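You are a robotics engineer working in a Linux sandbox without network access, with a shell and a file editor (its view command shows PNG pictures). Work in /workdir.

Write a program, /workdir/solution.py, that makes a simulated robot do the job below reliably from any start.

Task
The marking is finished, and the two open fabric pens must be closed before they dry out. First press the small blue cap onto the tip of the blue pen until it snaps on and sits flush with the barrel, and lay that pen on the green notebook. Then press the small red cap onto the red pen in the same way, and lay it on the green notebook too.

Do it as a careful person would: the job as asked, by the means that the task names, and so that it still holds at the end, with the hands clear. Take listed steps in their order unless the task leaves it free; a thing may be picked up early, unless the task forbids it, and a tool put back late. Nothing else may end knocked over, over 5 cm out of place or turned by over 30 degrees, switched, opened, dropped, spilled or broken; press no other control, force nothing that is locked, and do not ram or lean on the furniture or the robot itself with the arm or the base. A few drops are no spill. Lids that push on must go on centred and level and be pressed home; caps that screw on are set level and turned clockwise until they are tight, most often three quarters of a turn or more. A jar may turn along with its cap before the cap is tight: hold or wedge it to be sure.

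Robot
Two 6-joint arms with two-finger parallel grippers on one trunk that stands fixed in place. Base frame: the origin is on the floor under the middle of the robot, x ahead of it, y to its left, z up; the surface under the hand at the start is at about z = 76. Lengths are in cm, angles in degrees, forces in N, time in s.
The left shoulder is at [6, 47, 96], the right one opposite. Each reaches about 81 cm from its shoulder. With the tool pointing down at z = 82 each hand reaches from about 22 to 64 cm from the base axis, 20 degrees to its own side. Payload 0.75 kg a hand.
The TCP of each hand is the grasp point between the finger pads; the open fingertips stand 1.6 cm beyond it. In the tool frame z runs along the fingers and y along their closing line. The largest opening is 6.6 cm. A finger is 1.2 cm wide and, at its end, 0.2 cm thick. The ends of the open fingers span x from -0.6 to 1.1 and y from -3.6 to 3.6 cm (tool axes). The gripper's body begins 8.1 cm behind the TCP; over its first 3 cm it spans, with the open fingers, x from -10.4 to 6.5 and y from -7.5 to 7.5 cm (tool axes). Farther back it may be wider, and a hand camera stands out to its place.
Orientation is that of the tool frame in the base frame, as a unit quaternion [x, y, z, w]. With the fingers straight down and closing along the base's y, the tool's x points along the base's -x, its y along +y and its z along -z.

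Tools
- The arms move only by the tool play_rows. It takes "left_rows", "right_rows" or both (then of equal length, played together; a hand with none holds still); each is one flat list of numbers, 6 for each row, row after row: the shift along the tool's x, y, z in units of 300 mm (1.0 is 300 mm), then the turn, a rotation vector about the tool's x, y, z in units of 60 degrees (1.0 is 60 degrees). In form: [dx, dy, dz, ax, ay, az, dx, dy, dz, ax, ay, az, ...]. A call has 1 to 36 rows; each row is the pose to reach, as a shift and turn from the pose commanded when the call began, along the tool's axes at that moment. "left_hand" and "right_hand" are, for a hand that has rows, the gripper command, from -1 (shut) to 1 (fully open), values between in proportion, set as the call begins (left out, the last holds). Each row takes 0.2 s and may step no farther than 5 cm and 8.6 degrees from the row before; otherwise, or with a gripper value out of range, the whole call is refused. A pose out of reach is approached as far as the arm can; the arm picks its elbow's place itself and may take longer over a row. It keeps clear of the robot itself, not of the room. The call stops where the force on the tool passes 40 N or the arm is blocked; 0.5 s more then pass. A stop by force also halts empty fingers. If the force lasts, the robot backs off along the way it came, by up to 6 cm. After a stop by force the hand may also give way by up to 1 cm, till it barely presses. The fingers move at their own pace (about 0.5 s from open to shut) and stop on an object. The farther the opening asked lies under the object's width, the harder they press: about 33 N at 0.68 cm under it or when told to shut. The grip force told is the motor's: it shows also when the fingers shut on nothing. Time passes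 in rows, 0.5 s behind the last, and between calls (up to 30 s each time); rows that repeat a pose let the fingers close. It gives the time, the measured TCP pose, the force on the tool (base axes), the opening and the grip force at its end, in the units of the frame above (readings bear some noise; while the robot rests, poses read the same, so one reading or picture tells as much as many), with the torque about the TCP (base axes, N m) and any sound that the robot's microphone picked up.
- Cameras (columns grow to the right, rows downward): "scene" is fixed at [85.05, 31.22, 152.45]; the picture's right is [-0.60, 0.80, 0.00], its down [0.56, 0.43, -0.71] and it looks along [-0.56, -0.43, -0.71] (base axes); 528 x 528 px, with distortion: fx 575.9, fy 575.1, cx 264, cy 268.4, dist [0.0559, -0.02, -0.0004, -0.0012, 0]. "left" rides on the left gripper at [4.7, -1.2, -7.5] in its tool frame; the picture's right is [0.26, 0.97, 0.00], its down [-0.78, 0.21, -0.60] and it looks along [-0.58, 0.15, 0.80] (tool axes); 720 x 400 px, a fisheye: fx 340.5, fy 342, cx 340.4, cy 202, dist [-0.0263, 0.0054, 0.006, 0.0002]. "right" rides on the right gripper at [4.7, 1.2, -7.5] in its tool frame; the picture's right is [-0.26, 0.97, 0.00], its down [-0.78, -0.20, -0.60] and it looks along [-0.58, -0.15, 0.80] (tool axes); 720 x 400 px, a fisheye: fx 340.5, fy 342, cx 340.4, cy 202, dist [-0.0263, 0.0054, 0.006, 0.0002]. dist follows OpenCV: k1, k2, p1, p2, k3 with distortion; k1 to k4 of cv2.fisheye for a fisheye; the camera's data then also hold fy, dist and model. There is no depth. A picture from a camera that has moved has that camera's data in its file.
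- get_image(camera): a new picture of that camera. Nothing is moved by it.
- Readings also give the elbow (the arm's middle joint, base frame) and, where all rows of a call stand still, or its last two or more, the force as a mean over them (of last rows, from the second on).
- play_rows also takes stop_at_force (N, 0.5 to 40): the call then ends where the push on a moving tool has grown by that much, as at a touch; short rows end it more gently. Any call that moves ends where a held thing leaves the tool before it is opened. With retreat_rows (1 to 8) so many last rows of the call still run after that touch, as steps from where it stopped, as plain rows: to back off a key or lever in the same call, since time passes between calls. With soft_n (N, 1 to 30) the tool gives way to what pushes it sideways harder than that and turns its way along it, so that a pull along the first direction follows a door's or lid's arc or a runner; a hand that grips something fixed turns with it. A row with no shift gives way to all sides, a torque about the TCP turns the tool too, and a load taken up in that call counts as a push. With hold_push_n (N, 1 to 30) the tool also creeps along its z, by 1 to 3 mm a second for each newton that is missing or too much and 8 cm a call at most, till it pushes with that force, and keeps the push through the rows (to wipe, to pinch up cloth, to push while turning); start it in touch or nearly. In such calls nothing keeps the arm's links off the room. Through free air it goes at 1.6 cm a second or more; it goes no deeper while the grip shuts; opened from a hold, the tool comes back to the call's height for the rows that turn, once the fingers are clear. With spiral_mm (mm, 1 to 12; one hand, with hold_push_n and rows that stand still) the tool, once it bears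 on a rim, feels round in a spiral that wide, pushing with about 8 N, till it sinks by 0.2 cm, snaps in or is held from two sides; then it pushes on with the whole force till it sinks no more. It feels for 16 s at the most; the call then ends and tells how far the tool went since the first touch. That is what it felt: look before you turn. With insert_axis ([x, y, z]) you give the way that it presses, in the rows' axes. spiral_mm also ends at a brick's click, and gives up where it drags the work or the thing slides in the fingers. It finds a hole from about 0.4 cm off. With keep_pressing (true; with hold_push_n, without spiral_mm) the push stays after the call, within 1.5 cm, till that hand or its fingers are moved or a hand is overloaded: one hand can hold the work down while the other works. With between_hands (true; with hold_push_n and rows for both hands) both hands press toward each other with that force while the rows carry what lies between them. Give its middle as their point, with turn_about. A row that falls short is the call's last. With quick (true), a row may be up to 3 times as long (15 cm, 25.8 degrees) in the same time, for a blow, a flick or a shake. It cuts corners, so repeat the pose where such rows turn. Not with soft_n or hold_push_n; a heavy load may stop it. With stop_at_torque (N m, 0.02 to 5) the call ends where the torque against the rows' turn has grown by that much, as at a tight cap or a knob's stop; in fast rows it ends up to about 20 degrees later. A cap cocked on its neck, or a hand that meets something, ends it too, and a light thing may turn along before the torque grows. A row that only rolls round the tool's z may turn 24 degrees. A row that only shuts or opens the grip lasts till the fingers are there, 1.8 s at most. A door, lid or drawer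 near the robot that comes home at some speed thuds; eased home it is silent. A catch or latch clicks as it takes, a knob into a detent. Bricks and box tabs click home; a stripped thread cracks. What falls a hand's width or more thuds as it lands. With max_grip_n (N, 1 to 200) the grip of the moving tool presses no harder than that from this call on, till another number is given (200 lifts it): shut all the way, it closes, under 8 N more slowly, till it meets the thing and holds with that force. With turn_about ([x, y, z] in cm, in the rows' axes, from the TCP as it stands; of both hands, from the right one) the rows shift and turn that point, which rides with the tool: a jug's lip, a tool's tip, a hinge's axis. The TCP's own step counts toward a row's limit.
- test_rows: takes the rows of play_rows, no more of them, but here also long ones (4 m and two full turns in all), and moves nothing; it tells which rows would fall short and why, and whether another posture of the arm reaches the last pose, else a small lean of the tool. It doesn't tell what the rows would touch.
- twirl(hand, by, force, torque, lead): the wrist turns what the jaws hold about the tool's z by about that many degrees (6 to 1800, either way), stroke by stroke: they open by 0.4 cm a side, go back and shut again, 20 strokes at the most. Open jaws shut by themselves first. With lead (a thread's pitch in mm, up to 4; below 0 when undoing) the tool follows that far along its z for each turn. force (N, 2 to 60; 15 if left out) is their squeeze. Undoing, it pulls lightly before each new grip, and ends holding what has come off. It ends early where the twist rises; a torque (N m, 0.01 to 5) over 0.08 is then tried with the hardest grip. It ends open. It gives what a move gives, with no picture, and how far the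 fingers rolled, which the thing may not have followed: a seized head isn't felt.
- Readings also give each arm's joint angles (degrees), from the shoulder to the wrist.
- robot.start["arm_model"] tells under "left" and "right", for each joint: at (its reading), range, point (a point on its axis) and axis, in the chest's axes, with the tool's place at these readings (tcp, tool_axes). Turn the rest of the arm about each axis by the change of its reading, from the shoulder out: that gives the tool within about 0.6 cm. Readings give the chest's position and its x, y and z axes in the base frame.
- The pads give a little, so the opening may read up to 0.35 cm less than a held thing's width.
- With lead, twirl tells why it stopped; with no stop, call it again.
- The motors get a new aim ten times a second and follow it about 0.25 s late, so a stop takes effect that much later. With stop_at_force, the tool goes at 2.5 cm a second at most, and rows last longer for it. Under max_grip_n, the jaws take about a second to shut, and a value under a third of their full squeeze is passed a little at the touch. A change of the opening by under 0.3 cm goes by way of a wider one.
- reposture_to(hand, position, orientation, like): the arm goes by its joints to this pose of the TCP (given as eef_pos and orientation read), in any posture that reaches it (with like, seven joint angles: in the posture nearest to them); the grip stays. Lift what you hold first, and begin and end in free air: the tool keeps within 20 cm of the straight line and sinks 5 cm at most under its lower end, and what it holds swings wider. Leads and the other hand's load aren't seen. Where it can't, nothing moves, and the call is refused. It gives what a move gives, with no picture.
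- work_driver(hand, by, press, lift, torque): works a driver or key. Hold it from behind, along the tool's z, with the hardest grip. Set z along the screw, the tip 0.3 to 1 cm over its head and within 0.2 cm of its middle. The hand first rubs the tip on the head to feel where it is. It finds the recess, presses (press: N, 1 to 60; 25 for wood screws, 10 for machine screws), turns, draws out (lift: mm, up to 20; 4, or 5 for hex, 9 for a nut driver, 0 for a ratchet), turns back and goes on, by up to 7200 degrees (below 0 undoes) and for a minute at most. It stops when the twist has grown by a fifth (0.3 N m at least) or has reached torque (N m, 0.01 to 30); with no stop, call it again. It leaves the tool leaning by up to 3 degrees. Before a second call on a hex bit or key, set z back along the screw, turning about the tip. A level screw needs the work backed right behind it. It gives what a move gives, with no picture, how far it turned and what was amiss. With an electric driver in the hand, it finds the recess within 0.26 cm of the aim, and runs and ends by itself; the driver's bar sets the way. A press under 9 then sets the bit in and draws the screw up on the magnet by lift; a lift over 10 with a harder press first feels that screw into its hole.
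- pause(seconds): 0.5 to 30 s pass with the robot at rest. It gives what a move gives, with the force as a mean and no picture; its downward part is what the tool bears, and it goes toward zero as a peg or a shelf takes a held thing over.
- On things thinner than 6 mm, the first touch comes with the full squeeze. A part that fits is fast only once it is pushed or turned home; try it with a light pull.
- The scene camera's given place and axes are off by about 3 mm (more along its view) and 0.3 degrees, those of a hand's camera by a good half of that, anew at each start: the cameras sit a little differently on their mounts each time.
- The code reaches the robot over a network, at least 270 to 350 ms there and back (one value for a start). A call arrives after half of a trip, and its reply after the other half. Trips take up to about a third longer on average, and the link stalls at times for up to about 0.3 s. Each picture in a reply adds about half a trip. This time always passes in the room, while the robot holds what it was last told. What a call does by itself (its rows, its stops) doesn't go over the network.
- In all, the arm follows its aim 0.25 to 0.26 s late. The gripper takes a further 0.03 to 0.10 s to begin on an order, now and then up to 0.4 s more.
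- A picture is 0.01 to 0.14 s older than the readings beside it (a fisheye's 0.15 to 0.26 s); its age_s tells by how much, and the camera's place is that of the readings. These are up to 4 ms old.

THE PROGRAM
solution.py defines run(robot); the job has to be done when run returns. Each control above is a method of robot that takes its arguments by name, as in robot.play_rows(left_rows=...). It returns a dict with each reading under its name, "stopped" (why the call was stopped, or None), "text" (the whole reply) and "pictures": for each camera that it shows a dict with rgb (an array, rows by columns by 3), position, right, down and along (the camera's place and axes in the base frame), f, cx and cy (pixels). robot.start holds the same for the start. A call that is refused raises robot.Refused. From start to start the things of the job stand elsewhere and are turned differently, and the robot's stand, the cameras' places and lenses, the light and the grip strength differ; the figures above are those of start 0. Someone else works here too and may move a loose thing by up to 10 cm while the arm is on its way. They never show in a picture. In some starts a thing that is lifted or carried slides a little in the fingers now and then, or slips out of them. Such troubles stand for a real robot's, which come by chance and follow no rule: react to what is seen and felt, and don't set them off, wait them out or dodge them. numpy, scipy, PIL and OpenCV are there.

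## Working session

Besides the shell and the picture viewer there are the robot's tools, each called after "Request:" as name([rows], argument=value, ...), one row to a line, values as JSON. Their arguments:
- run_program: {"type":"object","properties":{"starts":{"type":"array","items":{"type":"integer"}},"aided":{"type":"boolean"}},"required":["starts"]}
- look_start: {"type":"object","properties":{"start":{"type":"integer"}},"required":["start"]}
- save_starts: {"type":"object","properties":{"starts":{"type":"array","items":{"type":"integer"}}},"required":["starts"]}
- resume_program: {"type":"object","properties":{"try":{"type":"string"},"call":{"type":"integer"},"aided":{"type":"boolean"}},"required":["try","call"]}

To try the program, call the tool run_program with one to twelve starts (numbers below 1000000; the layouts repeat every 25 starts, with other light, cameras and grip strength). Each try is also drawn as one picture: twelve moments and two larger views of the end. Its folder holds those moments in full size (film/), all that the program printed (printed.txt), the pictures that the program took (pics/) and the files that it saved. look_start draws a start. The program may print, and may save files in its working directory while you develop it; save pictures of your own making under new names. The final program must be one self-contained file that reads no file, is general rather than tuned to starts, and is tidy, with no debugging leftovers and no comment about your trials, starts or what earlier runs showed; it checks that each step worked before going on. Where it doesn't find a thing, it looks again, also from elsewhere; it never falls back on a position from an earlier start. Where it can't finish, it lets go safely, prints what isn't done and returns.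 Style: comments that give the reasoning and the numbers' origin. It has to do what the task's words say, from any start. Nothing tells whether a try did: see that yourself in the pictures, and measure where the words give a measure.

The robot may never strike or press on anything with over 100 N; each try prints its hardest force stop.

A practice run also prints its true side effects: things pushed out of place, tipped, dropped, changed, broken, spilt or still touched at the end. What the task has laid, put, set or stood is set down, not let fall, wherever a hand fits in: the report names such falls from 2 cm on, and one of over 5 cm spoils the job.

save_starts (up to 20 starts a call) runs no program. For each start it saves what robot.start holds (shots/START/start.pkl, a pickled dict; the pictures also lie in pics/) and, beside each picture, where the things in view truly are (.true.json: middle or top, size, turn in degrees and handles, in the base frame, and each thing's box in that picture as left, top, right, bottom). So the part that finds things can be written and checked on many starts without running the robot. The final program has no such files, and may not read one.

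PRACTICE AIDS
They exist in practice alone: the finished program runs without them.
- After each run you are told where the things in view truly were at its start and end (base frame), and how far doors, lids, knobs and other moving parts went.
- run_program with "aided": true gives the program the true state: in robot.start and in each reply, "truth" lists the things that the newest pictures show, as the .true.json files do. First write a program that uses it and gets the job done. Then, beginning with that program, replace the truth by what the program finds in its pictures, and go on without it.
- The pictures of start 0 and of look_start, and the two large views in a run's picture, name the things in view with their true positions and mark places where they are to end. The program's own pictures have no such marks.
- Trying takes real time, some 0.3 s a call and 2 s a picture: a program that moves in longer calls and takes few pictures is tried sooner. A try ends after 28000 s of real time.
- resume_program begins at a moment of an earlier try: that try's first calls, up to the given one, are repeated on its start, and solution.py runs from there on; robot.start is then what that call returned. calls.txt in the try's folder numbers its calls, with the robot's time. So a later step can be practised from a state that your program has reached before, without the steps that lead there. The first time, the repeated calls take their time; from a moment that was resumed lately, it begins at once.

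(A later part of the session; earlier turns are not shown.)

```bash
cd /workdir && cat src/40_job.py
```

```text
# ----------------------------------------------------------------- the job

# Places on an arm's own side. Capping is where one hand reaches from above and the other
# level, high enough to clear the standing caps; the hands meet there about 110 degrees
# apart, so their cameras look along planes at right angles. Handing over is midway.
HOME = np.array([30.0, 30.0, 98.0])
CAPPING = np.array([36.0, 13.0, 91.0])
HANDOVER = np.array([37.0, 0.0, 96.0])

NECK = 1.9       # where to hold a pen for capping: 2.2 below where the cap's rim will be
SPACING = 3.6    # between the grips of two hands on one pen
CAP_GRIP = 0.7   # leaves the cap's lower half in view beyond the fingertips
SITE_SIZE = 65   # how far from the rest a thing of the job is looked for
TRIES = 8


def in_hand_leeway(held, pose, slide, tilt):
    """The leeway of a held rod: it may slide along its axis and pivot between the pads.

    The other ways it is fixed, and only the camera's mount errs (0.15, under a degree).
    """
    axis, closing = pose.R @ held.axis, pose.R[:, 1]
    normal, lever = np.cross(closing, axis), (held.middle - PADS) @ held.axis
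    shifts = [np.append(way, np.zeros(3)) for way in (slide * axis, 0.15 * normal, 0.15 * closing)]
    tilts = [np.radians(np.append(lever * way, way)) for way in (tilt * normal, 0.7 * closing)]
    return np.column_stack(shifts + tilts)


def held_match(view, colour, held, pose):
    """A held rod as the hand's camera shows it, and whether it has clearly slid."""
    guess = held.in_base(pose)
    evidence = Evidence(view, colour, guess, 1.0)
    still = locate(evidence, guess, in_hand_leeway(held, pose, 0.25, 2.5), search=False)
    slid = locate(evidence, guess, in_hand_leeway(held, pose, 1.0, 12))
    # A tenth of a square cm better is more than shadows and glints bring about.
    return (slid, True) if slid.cost < still.cost - 4 else (still, False)


def paired_match(views, colour, pen, cap, offset, spread):
    """How far each hand's picture shows the other hand's rod from where it is read.

    The offset (a shift at the nib and a tilt) moves the pen in the cap's picture, and
    the cap the opposite way in the pen's. Returns it and the two matches.
    """
    lever = (cap.middle - pen.at(NIB)) @ pen.axis

    def far_rods(x):
        shift, tilt = np.split(offset + spread @ x, 2)
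        return (cap.changed(-np.append(shift + lever * tilt, tilt)),
                pen.changed(np.append(shift - NIB * tilt, tilt)))

    reach = 0.5 + 2.5 * spread[0, 0]
    evidence = [Evidence(view, colour, far, reach, hidden_by=own)
                for view, far, own in zip(views, far_rods(np.zeros(5)), (pen, cap))]
    best, _ = fit(lambda x, blur: np.concatenate([e.misfits(rod, blur) for e, rod in zip(evidence, far_rods(x))]))
    return offset + spread @ best, [e.judge(rod) for e, rod in zip(evidence, far_rods(best))]


class Job:
    def __init__(self, robot):
        self.robot = robot
        readings = dict(robot.start)
        self.arms = left, right = [Arm(robot, readings, side) for side in ("left", "right")]
        left.other, right.other = right, left
        self.colour = None
        self.places = {}      # (colour, kind): where that thing was last seen at rest
        self.taken_from = {}  # kind: where it was picked up, a free spot to put it back
        self.mirages = []     # where the scene camera showed a thing that was not there
        self.book = None
        scene = View(robot.start["pictures"]["scene"])
        # Nothing else here is blue, so the blue things tell where the work lies.
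        self.site = HANDOVER
        for key in product(("blue", "red"), ("pen", "cap")):
            for rod in resting_rods(scene, *key, self.site, SITE_SIZE)[:1]:
                self.places[key] = rod
                if key[0] == "blue":
                    self.site = rod.middle

    def view(self, camera):
        return View(self.robot.get_image(camera=camera)["pictures"][camera])

    def holder(self, kind):
        return next((arm for arm in self.arms if arm.held and arm.held.kind == kind), None)

    def nearest_arm(self, point):
        return min(self.arms, key=lambda arm: np.linalg.norm(point - arm.shoulder))

    def go_home(self, arm):
        arm.travel(arm.hanging(HOME * arm.mirror))

    def make_way(self, arm, point):
        """Keep a hand 25 from where the other will work: each stands out up to 10.4."""
        here, home = arm.pose.p, (HOME + [-6, 8, -8]) * arm.mirror
        wrist = arm.pose.backed(arm.hand).p
        if min(np.linalg.norm(flat(part - point)) for part in (here, wrist)) < 25:
            stops = [p for p in np.linspace(here, home, 12) if np.linalg.norm(flat(p - point)) > 26
                     and arm.strain(arm.hanging(p)) < 10]
            arm.travel(arm.hanging((stops + [home])[0]))

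    # Finding things

    def overlook(self, arm, spot):
        """A hand camera's picture of the table round a spot and beyond it."""
        R = arm.hanging(spot).R
        # The fingers hide least at 14 degrees from the tool's axis, 4.7 ahead of the camera.
        offers = [(lean, Pose(flat(spot) + (TABLE + 16) * UP
                              + R[:, 0] * (22 * np.tan(np.radians(lean + 14)) - 4.7), R @ turn(-lean * Y)))
                  for lean in range(0, 45, 5)]
        pose = easiest(arm, offers)
        if pose:
            self.make_way(arm.other, pose.p)
            arm.travel(pose, None if arm.held else OPEN)
        return self.view(arm.side)

    def searching_views(self):
        """Ever more pictures of the table, each with whether it is from afar."""
        yield self.view("scene"), True
        for arm in sorted(self.arms, key=lambda arm: -arm.pose.p[2]):
            self.go_home(arm)
        yield self.view("scene"), True
        for heading, arm, reach in product((50, 75, 20, -10), self.arms[::-1], (34, 47, 62)):
            way = turn(-heading * UP) @ X * arm.mirror
            yield self.overlook(arm, arm.shoulder + reach * way), False

    def whereabouts(self, kind):
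        """Roughly where a thing rests."""
        key = self.colour, kind
        views = self.searching_views()
        while key not in self.places:
            view, from_afar = next(views, (None, None))
            if view is None:
                raise LookupError(f"the {self.colour} {kind} is nowhere in sight")
            held = [arm.held.in_base(arm.pose) for arm in self.arms if arm.held]
            for rod in resting_rods(view, *key, self.site, SITE_SIZE):
                ray = unit(rod.middle - view.eye)[None]
                in_hand = any(edge_distance(view, ray, other)[0] < 12 for other in held)
                disproved = any(np.linalg.norm(rod.middle - p) < 2 for p in self.mirages)
                if not in_hand and not (from_afar and disproved) and \
                        any(grip_pose(arm, rod, 0) for arm in self.arms):
                    self.places.setdefault(key, rod)
        return self.places[key]

    def find_book(self):
        """Gather green until it spans the notebook; glare may hide it from the scene camera."""
        points = green_points(self.view("scene"))
        if len(points):
            self.book = Book.around(points)
            if self.book.whole:
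                return
        views = self.searching_views()
        while not self.book:
            view, _ = next(views, (None, None))
            if view is None:
                raise LookupError("the green notebook is nowhere in sight")
            if len(green_points(view)):
                self.book = Book.around(green_points(view))
        arm, points = self.nearest_arm(self.book.middle), points[:0]
        for ahead in (-8, 4, -16, 12):
            spot = self.book.middle + ahead * arm.outward(self.book.middle)
            points = np.vstack([points, green_points(self.overlook(arm, spot))])
            if len(points):
                self.book = Book.around(points)
                if self.book.whole:
                    return
        self.book = None
        raise Setback("the notebook could not be made out")

    def inspect(self, arm, rod):
        """Look at a resting thing from close by, and follow it if it has been moved."""
        key = self.colour, rod.kind
        for _ in range(4):
            pose = viewing_pose(arm, rod)
            if not pose:
                break
            self.make_way(arm.other, pose.p)
            arm.travel(pose, OPEN)
            seen = resting_rods(self.view(arm.side), *key, rod.middle, 14)
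            if not seen:
                self.mirages.append(self.places.pop(key, rod).middle)
                break
            moved = np.linalg.norm(seen[0].spine() - rod.spine(), axis=1).max()
            rod = self.places[key] = seen[0]
            if moved < 5:
                return rod
        raise Setback(f"the {self.colour} {rod.kind} is not where it was seen")

    def regard(self, arm):
        """See how a held thing sits in the fingers, as it may have slid."""
        view, guess = self.view(arm.side), arm.held.in_base(arm.pose)
        near, far = (locate(view, self.colour, guess, in_hand_leeway(arm, *room))
                     for room in ((0.3, 4), (1.2, 15)))
        match = far if far.agrees > near.agrees + 0.15 else near
        if match.traced > 0.25:
            arm.held = match.rod.in_tool(arm.pose)
        return view

    # Taking and putting

    def pick(self, arm, rod, place):
        rod = self.inspect(arm, rod)
        opening = 4.0 if rod.kind == "cap" else AJAR
        for height in (2.5, 0.0 if rod.stands else 2.0):
            goal = grip_pose(arm, rod, place)
            if not goal:
                raise Setback(f"the {arm.side} hand cannot reach the {rod.kind}")
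            arm.settle(goal.shifted(height * UP), tolerance=0.6 if height == 2.5 else 0.2, opening=opening)
            if height == 2.5:
                guess = leeway(rod, 0.6, 4)
                rod, agrees, traced = locate(self.view(arm.side), self.colour, rod, guess)
                if agrees < 0.55 or traced < 0.45:
                    raise Setback(f"the {self.colour} {rod.kind} is not under the hand")
        if not rod.stands:
            arm.lower(goal.p[2] - 1.0)
        arm.grip(rod)
        self.taken_from[rod.kind] = self.places.pop((self.colour, rod.kind))
        arm.shift(8 * UP)

    def hand_over(self, giver, lean):
        """Pass a pen in the air, both hands level; its tip is to lean that far from the taker."""
        taker, kind = giver.other, giver.held.kind
        taken = (PADS - giver.held.middle) @ giver.held.axis
        axis = turn(lean * Y) @ -X
        wanted = Rod(kind, PADS - (taken - np.copysign(SPACING, taken)) * axis, axis)
        outward = np.array([arm.outward(HANDOVER)[:2] for arm in (giver, taker)])
        slant = np.linalg.solve(outward, [giver.held.axis[2], axis[2]])
        slant /= max(1, np.linalg.norm(slant) / 0.8)
        rod = Rod(kind, HANDOVER, np.append(slant, np.sqrt(1 - slant @ slant)))

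        def onto(arm, held):
            return pose_for(held, rod, np.cross(rod.axis, arm.outward(HANDOVER)))

        self.make_way(taker, HANDOVER)
        giver.travel(onto(giver, giver.held))
        self.regard(giver)
        rod = giver.held.in_base(giver.pose)
        try:
            for distance, opening, room in ((7, OPEN, 1.0), (3, AJAR, 0.5)):
                goal = onto(taker, wanted)
                taker.travel(goal.backed(distance).shifted((distance - 3) / 2 * goal.R[:, 0]), opening)
                giver.check_grip()
                rod, agrees, traced = locate(self.view(taker.side), self.colour, rod, leeway(rod, room, 5))
                if agrees < 0.5 or traced < 0.4:
                    raise Setback(f"the {taker.side} hand does not see the pen held out to it")
            goal = onto(taker, wanted)
            taker.settle(goal, back=-goal.R[:, 2], tolerance=0.3)
            taker.grip(rod)
        except Setback:
            taker.shift(-6 * taker.aim.R[:, 2])
            raise
        giver.release()
        giver.shift(-7 * giver.aim.R[:, 2])
        self.go_home(giver)

    def resting_pose(self, arm, offers):
        """The easiest pose that brings the held thing onto one of some priced rods."""
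        poses = []
        for (price, rod), roll in product(offers, (0, -8, 8, -16, 16, -24, 24)):
            closing = arm.sideways(rod.middle) if rod.stands else np.cross(UP, rod.axis)
            poses.append((price + 3 * abs(roll), pose_for(arm.held, rod, turn(roll * rod.axis) @ closing)))
        return easiest(arm, poses)

    def set_down(self, arm, goal):
        arm.settle(goal.shifted(2.5 * UP), tolerance=0.5)
        if not arm.lower(goal.p[2] - 2.5):
            raise Setback("nothing bears the thing where it was to be laid")
        self.places[self.colour, arm.held.kind] = arm.held.in_base(arm.pose)
        arm.release()
        arm.shift(8 * UP)

    def put_back(self, arm):
        """Set a held thing down where it was picked up, by the other hand if need be."""
        kind = arm.held.kind
        origin = self.taken_from.get(kind) or self.taken_from["pen"]
        if kind == "cap" and arm.held.stands:
            rods = [Rod(kind, flat(origin.middle) + (TABLE + CAP_HALF) * UP, UP)]
        else:
            rods = [Rod(kind, flat(origin.middle) + (TABLE + 0.6) * UP, turn(yaw * UP) @ X)
                    for yaw in range(0, 360, 15)]
        goal = self.resting_pose(arm, [(20 * np.linalg.norm(r.axis - origin.axis), r) for r in rods])
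        if goal:
            self.make_way(arm.other, goal.p)
            arm.travel(goal.shifted(8 * UP))
            self.set_down(arm, goal)
        elif kind != "cap" and not arm.other.held and self.nearest_arm(origin.middle) is arm.other:
            self.hand_over(arm, 35)
            self.put_back(arm.other)
        else:
            raise Setback(f"the {arm.side} hand finds no place for the {kind}")

    def fetch(self, arm, kind, place, lean=0):
        """Get a thing into a hand, by way of the other hand if only that one reaches it."""
        if not self.holder(kind):
            rod = self.whereabouts(kind)
            picker = arm if grip_pose(arm, rod, place) and viewing_pose(arm, rod) else arm.other
            if picker.held:
                self.put_back(picker)
            self.pick(picker, rod, place if picker is arm else place - np.copysign(SPACING, place))
        if self.holder(kind) is not arm:
            if arm.held:
                self.put_back(arm)
            self.hand_over(arm.other, lean)

    # Capping

    def sight_pen(self, holder, presser, offset):
        """Fit pen and cap to both hands' pictures.

        Returns the pen as the pressing hand sees it, and how far that is from where the
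        readings put it: the offset between the two arms, which the next look begins with.
        """
        views = [self.view(arm.side) for arm in (holder, presser)]
        pen, cap = (arm.held.in_base(arm.pose) for arm in (holder, presser))
        between = leeway(pen, 0.4, 3) if offset.any() else leeway(pen, 0.9, 5)
        slides = [in_hand_leeway(arm, 0.25, 4) for arm in (holder, presser)]

        def placed(x):
            own_pen, own_cap = pen.changed(slides[0] @ x[5:10]), cap.changed(slides[1] @ x[10:])
            shift, tilt = np.split(offset + between @ x[:5], 2)
            lever = (own_cap.middle - own_pen.middle) @ own_pen.axis
            far_pen = own_pen.changed(np.append(shift - NIB * tilt, tilt))
            far_cap = own_cap.changed(-np.append(shift + (lever - NIB) * tilt, tilt))
            return [own_pen, far_cap], [own_cap, far_pen]

        sights = [(view, np.unique(np.vstack([outline_near(view, self.colour, rod, 3) for rod in rods]), axis=0))
                  for view, rods in zip(views, placed(np.zeros(15)))]
        if min(len(pixels) for _, pixels in sights) < 30:
            raise Setback("pen and cap are not in view")
        best = fit(sights, placed, 15, roaming=3)
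        (pen, far_cap), (cap, far_pen) = placed(best)
        if min(judge(*sights[0], far_cap).traced, judge(*sights[1], far_pen).traced) < 0.25:
            raise Setback("pen and cap could not be made out together")
        holder.held, presser.held = pen.in_tool(holder.pose), cap.in_tool(presser.pose)
        return far_pen, offset + between @ best[:5]

    def line_up(self, holder, presser):
        """Bring the cap's mouth just over the nib; return the pen as the pressing hand sees it."""
        pen, offset = holder.held.in_base(holder.pose), np.zeros(6)
        for gap in (3.0, 1.0, 0.8, 0.8, 0.8, 0.8, 0.8):
            wanted = Rod("cap", pen.at(NIB + gap + CAP_HALF), pen.axis)
            goal = pose_for(presser.held, wanted, presser.sideways(pen.middle))
            if gap > 2:
                presser.travel(goal)
            else:
                presser.settle(goal, tolerance=0.12)
            holder.check_grip()
            pen, offset = self.sight_pen(holder, presser, offset)
            cap = presser.held.in_base(presser.pose)
            way = cap.at(-CAP_HALF) - pen.at(NIB)
            # The cone guides the cap from 0.35 off, and the soft arms yield a few degrees.
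            if gap < 2 and np.linalg.norm(across(way, pen.axis)) < 0.17 \
                    and cap.axis @ pen.axis > np.cos(np.radians(4.5)):
                return pen
        raise Setback("the cap would not line up with the pen")

    def press(self, holder, presser, pen):
        """Push the cap down the pen's axis until it snaps.

        The two arms act as a spring of 2.5 N for each cm by which the command runs ahead.
        """
        gap = (presser.held.in_base(presser.pose).at(-CAP_HALF) - pen.at(NIB)) @ pen.axis
        apart = (presser.pose.p - holder.pose.p) @ pen.axis
        pushed = advance = 0.0
        while pushed - advance < 7 and advance < gap + NIB - SHOULDER + 2:
            snapped = "snap" in presser.shift(-0.5 * pen.axis)
            pushed += 0.5
            advance = apart - (presser.pose.p - holder.pose.p) @ pen.axis
            if snapped:
                presser.shift(-0.5 * pen.axis)   # seats it against the barrel
                presser.shift((pushed + 0.5 - advance) * pen.axis)   # unloads the arms
                return
            holder.check_grip()
            if advance < gap + 0.5 and pushed - advance > 1.5:
                raise Setback("the nib has met the cap's rim")
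        raise Setback("the cap did not snap on")

    def close_pen(self):
        if self.holder("capped") or (self.colour, "capped") in self.places:
            return
        if not self.book:
            self.find_book()
        presser = self.holder("cap") or self.nearest_arm(self.book.middle)
        if not self.holder("cap") and not grip_pose(presser, self.whereabouts("cap"), CAP_GRIP):
            presser = presser.other
        holder = presser.other
        self.fetch(holder, "pen", NECK)
        self.fetch(presser, "cap", CAP_GRIP)

        pen = Rod("pen", CAPPING * presser.mirror, UP)
        cap = Rod("cap", pen.at(NIB + 5 + CAP_HALF), UP)
        self.make_way(holder, pen.middle)
        for arm, rod in ((presser, cap), (holder, pen)):
            self.regard(arm)
            arm.travel(pose_for(arm.held, rod, arm.sideways(pen.middle)))
        try:
            self.press(holder, presser, self.line_up(holder, presser))
            holder.held = holder.held._replace(kind="capped")
            presser.release()
        finally:
            presser.shift(max(0, CAPPING[2] + NIB + 7 - presser.aim.p[2]) * UP)
            self.go_home(presser)

    # Laying

    def laying_pose(self, arm):
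        """Where to lay the pen: well inside the notebook's edges, and clear of the other pen."""
        laid = [rod.spine() for (colour, kind), rod in self.places.items() if kind == "capped"]
        offers = []
        for yaw, x, y in product(range(0, 360, 15), range(-6, 7, 2), np.arange(-4.5, 5, 1.5)):
            axis = self.book.R @ turn(yaw * UP) @ X
            middle = flat(self.book.middle + self.book.R @ [x, y, 0]) + (BOOK_TOP + 0.6) * UP
            rod = Rod("capped", middle - 0.4 * axis, axis)   # the cap adds 0.75 to one end
            margin = self.book.margins(rod.spine()).min()
            room = min([np.linalg.norm(rod.spine()[:, None] - other, axis=2).min() for other in laid] + [4])
            if margin > 0 and room > 2.5:
                offers.append((15 * max(0, 3.5 - margin) + 15 * (4 - room) + abs(abs(y) - 1.5), rod))
        pose = self.resting_pose(arm, offers)
        if not pose:
            raise Setback("no free place on the notebook is within reach")
        return pose

    def lay(self, arm):
        goal = self.laying_pose(arm)
        self.make_way(arm.other, goal.p)
        arm.travel(goal.shifted(8 * UP))
        # Green outside the notebook's edges, beyond each camera's error, means it has moved.
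        for view, error in ((self.regard(arm), 3.0), (self.view("scene"), 2.2)):
            if np.sum(self.book.margins(green_points(view)) < -error) > 20:
                self.find_book()
                break
        goal = self.laying_pose(arm)
        arm.travel(goal.shifted(7 * UP))
        self.set_down(arm, goal)

    def lies_on_book(self, arm):
        """Look whether the pen, with its cap on, rests on the green."""
        rod = self.whereabouts("capped")
        if not viewing_pose(arm, rod):
            return False
        rod = self.inspect(arm, rod)
        view = self.view(arm.side)
        return on_green(view, outline_near(view, self.colour, rod, 0.5))

    def deliver(self):
        if not self.book:
            self.find_book()
        arm = self.nearest_arm(self.book.middle)
        if self.holder("capped") or not self.lies_on_book(arm):
            # Held with a lean of 20, the pen lies level while the hand reaches 7 farther.
            self.fetch(arm, "capped", NECK - SPACING, lean=20)
            self.lay(arm)
            if not self.lies_on_book(arm):
                self.book = None
                raise Setback(f"the {self.colour} pen does not lie on the notebook")

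    def persist(self, colour, step):
        self.colour = colour
        for left in reversed(range(TRIES)):
            try:
                for arm in self.arms:
                    arm.check_grip()
                return step()
            except Setback as setback:
                if not left:
                    raise
                print(f"Trying again: {setback}.")

    def withdraw(self):
        """Set down whatever is still held, a cap first, and take the hands clear."""
        steps = [lambda kind=kind: self.holder(kind) and self.put_back(self.holder(kind))
                 for kind in ("cap", "pen", "capped")]
        for step in steps + [lambda arm=arm: self.go_home(arm) for arm in self.arms]:
            try:
                step()
            except (Setback, self.robot.Refused) as trouble:
                print(f"While withdrawing: {trouble}.")


def run(robot):
    job = Job(robot)
    steps = [("blue", job.close_pen, "cap the blue pen"),
             ("blue", job.deliver, "lay the blue pen on the notebook"),
             ("red", job.close_pen, "cap the red pen"),
             ("red", job.deliver, "lay the red pen on the notebook"),
             ("blue", job.deliver, "see that the blue pen still lies there")]
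    try:
        while steps:
            job.persist(*steps[0][:2])
            steps.pop(0)
        print("Both pens are capped and lie on the notebook.")
    except (Setback, LookupError, robot.Refused) as trouble:
        print(f"Giving up: {trouble}. Not done: {'; '.join(step[2] for step in steps)}.")
    job.withdraw()
```

```bash
cd /workdir; for f in build.sh trace.py mock.py t_scene.py fits.py draw.py sub.py; do echo "=== $f"; cat dev/$f; done; echo ==== ; cat /tmp/f.py
```

```text
=== build.sh
#!/bin/sh
# build.sh [dev]: join the sources into solution.py (dev: with tracing)
cd /workdir && cat src/*.py > solution.py && [ "$1" = dev ] && cat dev/trace.py >> solution.py
python3 -m py_compile solution.py && rm -rf __pycache__ && wc -l solution.py
=== trace.py

# ---- development tracing (not part of the final program)
import pickle, traceback, functools
np.set_printoptions(precision=2, suppress=True, linewidth=200)
LOG = []; NOW = {'t': 0, 'n': 0}
def _show(x):
    if isinstance(x, Arm): return x.side
    if isinstance(x, Match): return f'{_show(x.rod)} a{x.agrees:.2f} t{x.traced:.2f}'
    if isinstance(x, Rod): return f'{x.kind}{x.middle}{x.axis}'
    if isinstance(x, Pose): return f'P{x.p}z{x.R[:,2]}x{x.R[:,0]}'
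    if isinstance(x, View): return f'view{getattr(x,"n",0)}'
    if isinstance(x, Job): return ''
    if isinstance(x, np.ndarray): return str(x) if x.size < 7 else ''
    if isinstance(x, (list, tuple)): return '[' + ', '.join(map(_show, x)) + ']'
    if isinstance(x, float): return f'{x:.2f}'
    return str(x)
def _plain(x):
    if isinstance(x, Rod): return ('rod', *x)
    if isinstance(x, (list, tuple)): return [_plain(y) for y in x]
    return x
def _trace(owner, name):
    f = owner[name] if isinstance(owner, dict) else getattr(owner, name)
    @functools.wraps(f)
    def g(*a, **k):
        try: r = f(*a, **k)
        except Exception as e:
            print(f"{NOW['n']} {NOW['t']:.0f}s {name}", *map(_show, a), 'RAISED', repr(e)); raise
        extra = ''
        arms = [x for x in a if isinstance(x, Arm)]
        if name in ('grip', 'regard', 'sight_pen'): extra = ' held ' + ' '.join(_show(x.held) + f' w{x.opening}' for x in arms)
        if name in ('settle', 'lower'): extra = f' at {arms[0].pose.p} lead {arms[0].lead}'
        if name == 'sight_pen':
            cap = a[2].held.in_base(a[2].pose); pen = r[0]; way = cap.at(-CAP_HALF) - pen.at(NIB)
            extra += f' OFF {across(way, pen.axis)} gap {way@pen.axis:.2f} ang {np.degrees(cap.axis-pen.axis)}'
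        if name == 'find_book': extra = f'{a[0].book.middle} {a[0].book.size}'
        print(f"{NOW['n']} {NOW['t']:.0f}s {name}", *map(_show, a), '->', _show(r), extra)
        return r
    if isinstance(owner, dict): owner[name] = g
    else: setattr(owner, name, g)
for _n in ('locate', 'resting_rods'): _trace(globals(), _n)
for _n in ('settle', 'lower', 'grip'): _trace(Arm, _n)
for _n in ('find_book', 'regard', 'sight_pen', 'press', 'hand_over', 'laying_pose', 'lies_on_book', 'put_back', 'overlook'): _trace(Job, _n)
_fit = fit
def fit(sights, placed, count, roaming=0):
    x = _fit(sights, placed, count, roaming)
    if roaming: LOG.append(('fit', [getattr(v, 'n', 0) for v, _ in sights], _plain(placed(0 * x)), _plain(placed(x)), JOB[0].colour))
    return x
_view = Job.view
JOB = [None]
def _view2(self, camera):
    JOB[0] = self; v = _view(self, camera); v.n = NOW['n']; return v
Job.view = _view2
class Spy:
    def __init__(s, r):
        s.r = r; s.start = r.start; s.Refused = r.Refused; s.last = r.start
        LOG.append(('call', 0, 'start', dict(r.start)))
    def __getattr__(s, name):
        def call(**k):
            rep = getattr(s.r, name)(**k); NOW['n'] += 1; NOW['t'] = rep.get('t', NOW['t'])
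            LOG.append(('call', NOW['n'], name, dict(rep)))
            t = [l for l in rep['text'].split('\n') if not l.startswith(('left_', 'right_', 'chest', 't:', 'left joints', 'right joints', 'taken'))]
            if t: print('   !!', NOW['n'], t)
            if name == 'get_image' and 'truth' in rep:
                print('      TRUE', [(o['name'][:7], o['centre'], o.get('yaw'), o.get('tilt')) for o in rep['truth'] if 'pen' in o['name']])
            return rep
        return call
_run = run
def run(robot):
    try: _run(Spy(robot))
    except Exception: traceback.print_exc(); print(traceback.format_exc())
    pickle.dump(LOG, open('log.pkl', 'wb'))
=== mock.py
"""Kinematic mock for logic tests: python3 dev/mock.py start [trouble seed]"""
import glob,sys
for f in sorted(glob.glob('src/*.py')): exec(open(f).read())
import pickle,json,os
V=os.environ.get('V')
if V: exec(open('dev/trace.py').read().replace("pickle.dump(LOG, open('log.pkl', 'wb'))","pass"))
np.set_printoptions(precision=2,suppress=True,linewidth=200)
class Mock:
    class Refused(Exception): pass
    def __init__(s,n,seed=None):
        s.start=st=pickle.load(open(f'shots/{n}/start.pkl','rb')); T=json.load(open(f'shots/{n}/pics/000_scene.true.json'))['things']
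        s.rng=None if seed is None else np.random.default_rng(seed)
        s.cmd={h:Pose(np.array(st[h+'_eef_pos']),Rotation.from_quat(st[h+'_orientation']).as_matrix()) for h in('left','right')}; s.pose=dict(s.cmd)
        s.mount={h:(s.pose[h].R.T@(View(st['pictures'][h]).eye-s.pose[h].p),s.pose[h].R.T@View(st['pictures'][h]).R) for h in s.cmd}
        s.w={h:6.6 for h in s.cmd}; s.held={h:None for h in s.cmd}; s.o={}; s.t=0; s.pics=0; s.calls=0
        for c in('blue','red'):
            t=[t for t in T if c in t['name']][0]; a=np.radians(t['yaw']+90); s.o[c,'pen']=Rod('pen',np.array(t['centre']),np.array([np.cos(a),np.sin(a),0]))
        for c,t in zip(('red','blue'),sorted([t for t in T if 'cap' in t['name']],key=lambda t:t['centre'][0])): s.o[c,'cap']=Rod('cap',np.array(t['centre']),UP)
        t=[t for t in T if t['name']=='notebook'][0]; s.book=Book(np.array(t['centre']),turn((t['yaw']+90)*UP),BOOK_SIZE); s.rays={}; s.n=n
        if s.rng: s.events={int(k):s.rng.choice(['drop','move','slide']) for k in s.rng.integers(2,170,3)}
        else: s.events={}
    def ground(s,p): return BOOK_TOP if s.book.margins(p[None])[0]>0 else TABLE
    def drop(s,k,far):
        r=s.o[k]; m=r.middle.copy(); ax=r.axis
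        if far: m[:2]+=s.rng.normal(size=2)*4; ax=turn(s.rng.uniform(0,360)*UP)@X
        stands=r.kind=='cap' and ax[2]>.9
        m[2]=s.ground(m)+(1.7 if stands else .55)
        if not far and r.middle[2]-m[2]>1: print('FELL',k,r.middle[2]-m[2])
        s.o[k]=Rod(r.kind,m,UP if stands else unit(flat(ax)))
    def play_rows(s,**k):
        h='left' if 'left_rows' in k else 'right'; o='left' if h=='right' else 'right'; rows=np.reshape(k[h+'_rows'],(-1,6)); p,R=prev=s.cmd[h]; rep={'stopped':None,'text':'t:'}; s.calls+=1
        assert 1<=len(rows)<=36
        arm=Arm(s,s.start,h)
        for r in rows:
            c=Pose(p+R@r[:3]*30,R@turn(r[3:]*60))
            if np.linalg.norm(c.p-prev.p)>5 or np.linalg.norm(turn_vector(prev.R.T@c.R))>8.6: raise RuntimeError(('step',c.p-prev.p,turn_vector(prev.R.T@c.R)))
            w=arm.wrist(c); st=arm.forearm(c)[1]
            if st>59 or st<17 or not -105<w[1]<126 or abs(w[2])>175 and abs(w[1])>4 or np.abs(w-arm.wrist(prev)).max()>30 and abs(w[1])>4 and abs(arm.wrist(prev)[1])>4: print('KIN',s.calls,h,c.p,w,arm.wrist(prev),st)
            prev=c
        s.cmd[h]=c; s.t+=.2*len(rows)+.85
        low=min((c.p+c.R@[x,y,1.6])[2] for x in(-.4,.9) for y in(-.7,.7)); s.pose[h]=c=c.shifted(UP*max(0,s.ground(c.p)-low))
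        if s.held[h]:
            key,r=s.held[h]; s.o[key]=r.in_base(c)
            pen=s.o.get((key[0],'pen'))
            if key[1]=='cap':
                d=s.o[key].at(-CAP_HALF)-pen.at(SHOULDER)
                if np.linalg.norm(across(d,pen.axis))<.35 and -1<d@pen.axis<0:
                    rep['heard']='snap'; del s.o[key]; s.o[key[0],'pen']=pen._replace(kind='capped'); s.held[h]=None; s.held[o]=(s.held[o][0],s.held[o][1]._replace(kind='capped'))
        if h+'_hand' in k:
            w=3.3*(k[h+'_hand']+1); s.w[h]=w
            if w<.5:
                for key,r in s.o.items():
                    t=r.in_tool(c); sp=np.linspace(*t.spine()[[0,-1]],80)
                    if np.any((abs(sp[:,0]-.25)<.6)&(abs(sp[:,1])<1.4)&(sp[:,2]<1.55)&(sp[:,2]>-1)): s.held[h]=key,Rod(r.kind,across(t.middle,Y),unit(across(t.axis,Y))); s.w[h]=.9
            elif s.held[h]:
                key=s.held[h][0]; s.held[h]=None
                if not(s.held[o] and s.held[o][0]==key): s.drop(key,False)
        e=s.events.pop(s.calls,None)
        if e in('drop','slide'):
            if s.held[h] and len(rows)>3 and h+'_hand' not in k and not (s.n==5 and e=='drop'):
                print('EVENT',e,s.calls,h,s.held[h][0],end=' ')
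                key=s.held[h][0]
                if e=='drop': s.drop(key,True); s.held[h]=None; s.w[h]=0; rep['stopped']='left the hand'
                else: r=s.held[h][1]; s.held[h]=key,r._replace(middle=r.middle-.5*r.axis)
                print(s.o[key].middle,s.o[key].axis)
            else: s.events[s.calls+1]=e
        elif e=='move':
            d=turn(s.rng.uniform(0,360)*UP)@X*s.rng.uniform(3,10); free=[k for k,r in s.o.items() if r.middle[2]<78 and r.kind!='capped' and all(not x or x[0]!=k for x in s.held.values())]; i=s.rng.integers(len(free)+1)
            if i<len(free):
                if s.book.margins(s.o[free[i]].spine()+d).max()<-1: s.o[free[i]]=s.o[free[i]].changed(np.r_[d,0,0,0]); print('EVENT move',s.calls,free[i],d)
            elif not any(r.kind=='capped' and r.middle[2]<79 for r in s.o.values()) and d[0]>0: s.book=s.book._replace(middle=s.book.middle+d); print('EVENT book',s.calls,d)
        for a in s.cmd: rep.update({a+'_eef_pos':list(s.pose[a].p),a+'_orientation':Rotation.from_matrix(s.pose[a].R).as_quat(),a+'_grip_width':s.w[a]})
        rep['t']=s.t; return rep
    def get_image(s,camera):
        pic=dict(s.start['pictures'][camera]); s.pics+=1; s.t+=.5
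        if camera!='scene':
            P=s.pose[camera]; e,R=s.mount[camera]; pic['position']=P.p+P.R@e; pic['right'],pic['down'],pic['along']=(P.R@R).T
        v=View(pic); H,W=v.rgb.shape[:2]
        if camera not in s.rays: yy,xx=np.mgrid[:H,:W]; s.rays[camera]=v.rays(np.c_[xx.ravel(),yy.ravel()])@v.R
        rays=s.rays[camera]@v.R.T; im=np.full((H*W,3),50,np.uint8)
        im[(rays[:,2]<0)&(s.book.margins(v.eye+rays*((BOOK_TOP-v.eye[2])/rays[:,2:]))>0)]=(110,200,110)
        for (c,_),r in sorted(s.o.items(),key=lambda kv:-np.linalg.norm(kv[1].middle-v.eye)):
            d=r.spine()-v.eye; n=np.linalg.norm(d,axis=1); i=np.flatnonzero((rays@(d/n[:,None]).T>np.cos(1.1/n)).any(1))
            if len(i): im[i[edge_distance(v,rays[i],r)<.5]]=(40,70,170) if c=='blue' else (220,50,50)
        pic['rgb']=im.reshape(H,W,3); return {'pictures':{camera:pic},'text':'taken','stopped':None}
if __name__=='__main__':
  for a in sys.argv[1:]:
    m=Mock(*map(int,a.split(':'))); print('=====',a); run(m)
    ok=len(m.o)==2 and all(m.book.margins(r.spine()).min()>0 and r.middle[2]<78.2 for r in m.o.values())
    print('OK' if ok else 'FAILED',f't {m.t:.0f} calls {m.calls} pics {m.pics}',[round(float(m.book.margins(r.spine()).min()),1) for r in m.o.values()])
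=== t_scene.py
for f in ('10_head','20_vision'): exec(open(f'src/{f}.py').read())
import pickle,json,time,glob,sys
np.set_printoptions(precision=2,suppress=True,linewidth=160)
errs=[]
for d in sorted(glob.glob('shots/*'),key=lambda d:int(d[6:])):
    st=pickle.load(open(d+'/start.pkl','rb')); T=json.load(open(d+'/pics/000_scene.true.json'))['things']
    v=View(st['pictures']['scene']); t0=time.time(); out=[]
    for col in('blue','red'):
        got=set()
        for o,kind in product(v.outlines(col),('pen','cap')):
            m=resting_match(v,o,kind,TABLE)
            if m is None or m.agrees<.65 or m.traced<.55: continue
            t=min((t for t in T if 'pen' in t['name']),key=lambda t:np.linalg.norm(t['centre']-m.rod.middle)); e=np.linalg.norm(t['centre']-m.rod.middle)
            if e>3: out.append(f'FALSE {col} {m.rod.kind} {m.rod.middle} {m.agrees:.2f} {m.traced:.2f}'); continue
            errs.append((e,m.agrees,m.traced)); got.add(t['name'])
            if 'cap' in t['name']: ok=m.rod.kind=='cap' and m.rod.stands
            else: a=np.radians(t['yaw']+90); ok=m.rod.kind=='pen' and m.rod.axis@[np.cos(a),np.sin(a),0]>.99
            if not ok or m.agrees<.8 or m.traced<.7: out.append(f'{col} {t["name"]} as {m.rod.kind} {m.rod.axis} {m.agrees:.2f} {m.traced:.2f}')
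        if len(got)<2: out.append(f'MISSING {col} {got}')
    if out: print(d,f'{time.time()-t0:.1f}s',out)
errs=np.array(errs); print(errs.mean(0),errs.max(0),errs.min(0))
=== fits.py
"""python3 dev/fits.py run [call numbers...]: overlay the logged fits"""
import glob,sys
for f in ('src/10_head.py','src/20_vision.py','dev/draw.py'): exec(open(f).read())
d=glob.glob(f'runs/{int(sys.argv[1]):03d}_*')[0]; L=pickle.load(open(d+'/log.pkl','rb')); want=list(map(int,sys.argv[2:]))
calls={e[1]:e[3] for e in L if e[0]=='call'}; ims={}
for e in L:
    if e[0]!='fit': continue
    for n,rods in zip(e[1],e[3]):
        if want and n not in want: continue
        (c,pic),=calls[n]['pictures'].items(); v=View(pic); rods=[Rod(*r[1:]) for r in rods]
        uv=np.vstack([v.project(r.spine()) for r in rods]); cx=int(np.clip(np.median(uv[v.shows(uv),0]) if v.shows(uv).any() else 360,80,640))
        im=draw(v,e[4],rods,(cx-80,0,cx+80,400),k=2 if len(want)<=5 and want else 1.5); cv2.putText(im,f'{n}{c[0]}',(4,20),0,.7,(255,255,255),2); ims[n]=im
mont(list(ims.values()),min(7,len(ims)),'/tmp/m.png')
=== draw.py
import sys; sys.path.insert(0,'dev'); from mont import mont
import pickle,json,time,glob
np.set_printoptions(precision=2,suppress=True,linewidth=160)
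def draw(v,col,rods,box=None,k=3,pad=12):
    H,W=v.rgb.shape[:2]
    if box is None:
        uv=np.vstack([v.project(r.spine()) for r in rods]); pad+=int(.7*v.f/min(np.linalg.norm(r.middle-v.eye) for r in rods))
        box=[*(uv.min(0)-pad),*(uv.max(0)+pad)]
    x0,y0,x1,y1=[int(np.clip(b,l,m)) for b,l,m in zip(box,(0,0,20,20),(W-20,H-20,W,H))]
    im=cv2.resize(v.rgb[y0:y1,x0:x1,::-1],None,fx=k,fy=k,interpolation=cv2.INTER_CUBIC)
    yy,xx=np.mgrid[:im.shape[0],:im.shape[1]]; px=np.c_[(xx.ravel()+.5)/k-.5+x0,(yy.ravel()+.5)/k-.5+y0]; rays=v.rays(px)
    for r in rods:
        m=((clearance(v.eye,rays,r)<0)&~((r.kind=='cap' and (v.eye-r.at(-1.7))@r.axis<0)&(clearance(v.eye,rays,r,[MOUTH])<-.02))).reshape(im.shape[:2]).astype(np.uint8)
        cv2.drawContours(im,cv2.findContours(m,cv2.RETR_LIST,cv2.CHAIN_APPROX_NONE)[0],-1,(0,255,255),1)
    for o in v.outlines(col):
        for p in o[::2]:
            x,y=((p-[x0,y0]+.5)*k).astype(int)
            if 0<=x<im.shape[1] and 0<=y<im.shape[0]: im[y,x]=(0,255,0) if col!='green' else (255,0,255)
    return im

def shows(v,p): return np.all((p>1)&(p<np.array(v.rgb.shape[1::-1])-2),axis=1)
def strip(v,col,rods,label,k=1.5):
    uv=np.vstack([v.project(r.spine()) for r in rods]); cx=int(np.clip(np.median(uv[shows(v,uv),0]) if shows(v,uv).any() else 360,80,640))
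    im=draw(v,col,rods,(cx-80,0,cx+80,400),k=k); cv2.putText(im,label,(4,20),0,.7,(255,0,255),2); return im
def load(n):
    d=glob.glob(f'runs/{int(n):03d}_*')[0]; L=pickle.load(open(d+'/log.pkl','rb')); calls={}; last={}
    for e in L:
        if e[0]=='call': last={**last,**e[3]}; calls[e[1]]=last
    return L,calls
def posof(r,h): return Pose(np.array(r[h+'_eef_pos']),Rotation.from_quat(r[h+'_orientation']).as_matrix())
def viewof(r): return View(list(r['pictures'].values())[0])
=== sub.py
def sub(f,*pairs):
    f={'h':'src/10_head.py','v':'src/20_vision.py','a':'src/30_arm.py','j':'src/40_job.py'}.get(f,f); s=open(f).read()
    for a,b in zip(pairs[::2],pairs[1::2]):
        if isinstance(a,tuple):
            assert s.count(a[0])==1,(f,a,s.count(a[0])); i=s.index(a[0]); j=s.index(a[1],i+1); s=s[:i]+b+s[j:]
        else:
            assert s.count(a)==1,(f,a,s.count(a)); s=s.replace(a,b)
    open(f,'w').write(s)
====
import glob
for f in sorted(glob.glob('src/*.py'))+['dev/draw.py']: exec(open(f).read())
L,C=load(8); ims=[]
def sh(m): return f'{m.rod.middle}{m.rod.axis} a{m.agrees:.2f} f{m.filled:.2f} c{m.cost:.1f}'
for n,k in((3,'pen'),(18,'cap'),(20,'cap')):
    v=viewof(C[n]); t=time.time()
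    for o in v.outlines('blue'):
        m=resting_match(v,'blue',k,o)
        if m: print(n,sh(m),time.time()-t)
hp=Rod('pen',np.array([1.96,0,1.32]),-X); hc=Rod('cap',np.array([.22,0,1.45]),unit([.05,0,-1]))
for n in (31,41,45,55,60,65):
    t=time.time(); vs=[viewof(C[n-1]),viewof(C[n])]; P=[posof(C[n],h) for h in('left','right')]
    a,s1=held_match(vs[0],'blue',hp,P[0]); b,s2=held_match(vs[1],'blue',hc,P[1]); t1=time.time()
    off,(fc,fp)=paired_match(vs,'blue',a.rod,b.rod,np.zeros(6),leeway(a.rod,.8,5))
    way=b.rod.at(-CAP_HALF)-fp.rod.at(NIB); T=[np.array(o['centre']) for o in C[n]['truth'] if 'pen' in o['name'] and o['centre'][2]>80]
    print(n,sh(a._replace(rod=a.rod.in_tool(P[0]))),s1,sh(b._replace(rod=b.rod.in_tool(P[1]))),s2,f'{t1-t:.1f}s {time.time()-t1:.1f}s')
    print('    off',off,f'{fc.agrees:.2f} {fc.filled:.2f} {fp.agrees:.2f} {fp.filled:.2f}',across(way,fp.rod.axis),f'gap {way@fp.rod.axis:.2f} true {(T[1]-T[0])[2]-8.45:.2f} ang',np.degrees(b.rod.axis-fp.rod.axis))
    ims+=[strip(vs[0],'blue',[a.rod,fc.rod],str(n-1)),strip(vs[1],'blue',[b.rod,fp.rod],str(n))]
mont(ims,6,'/tmp/m.png')
```

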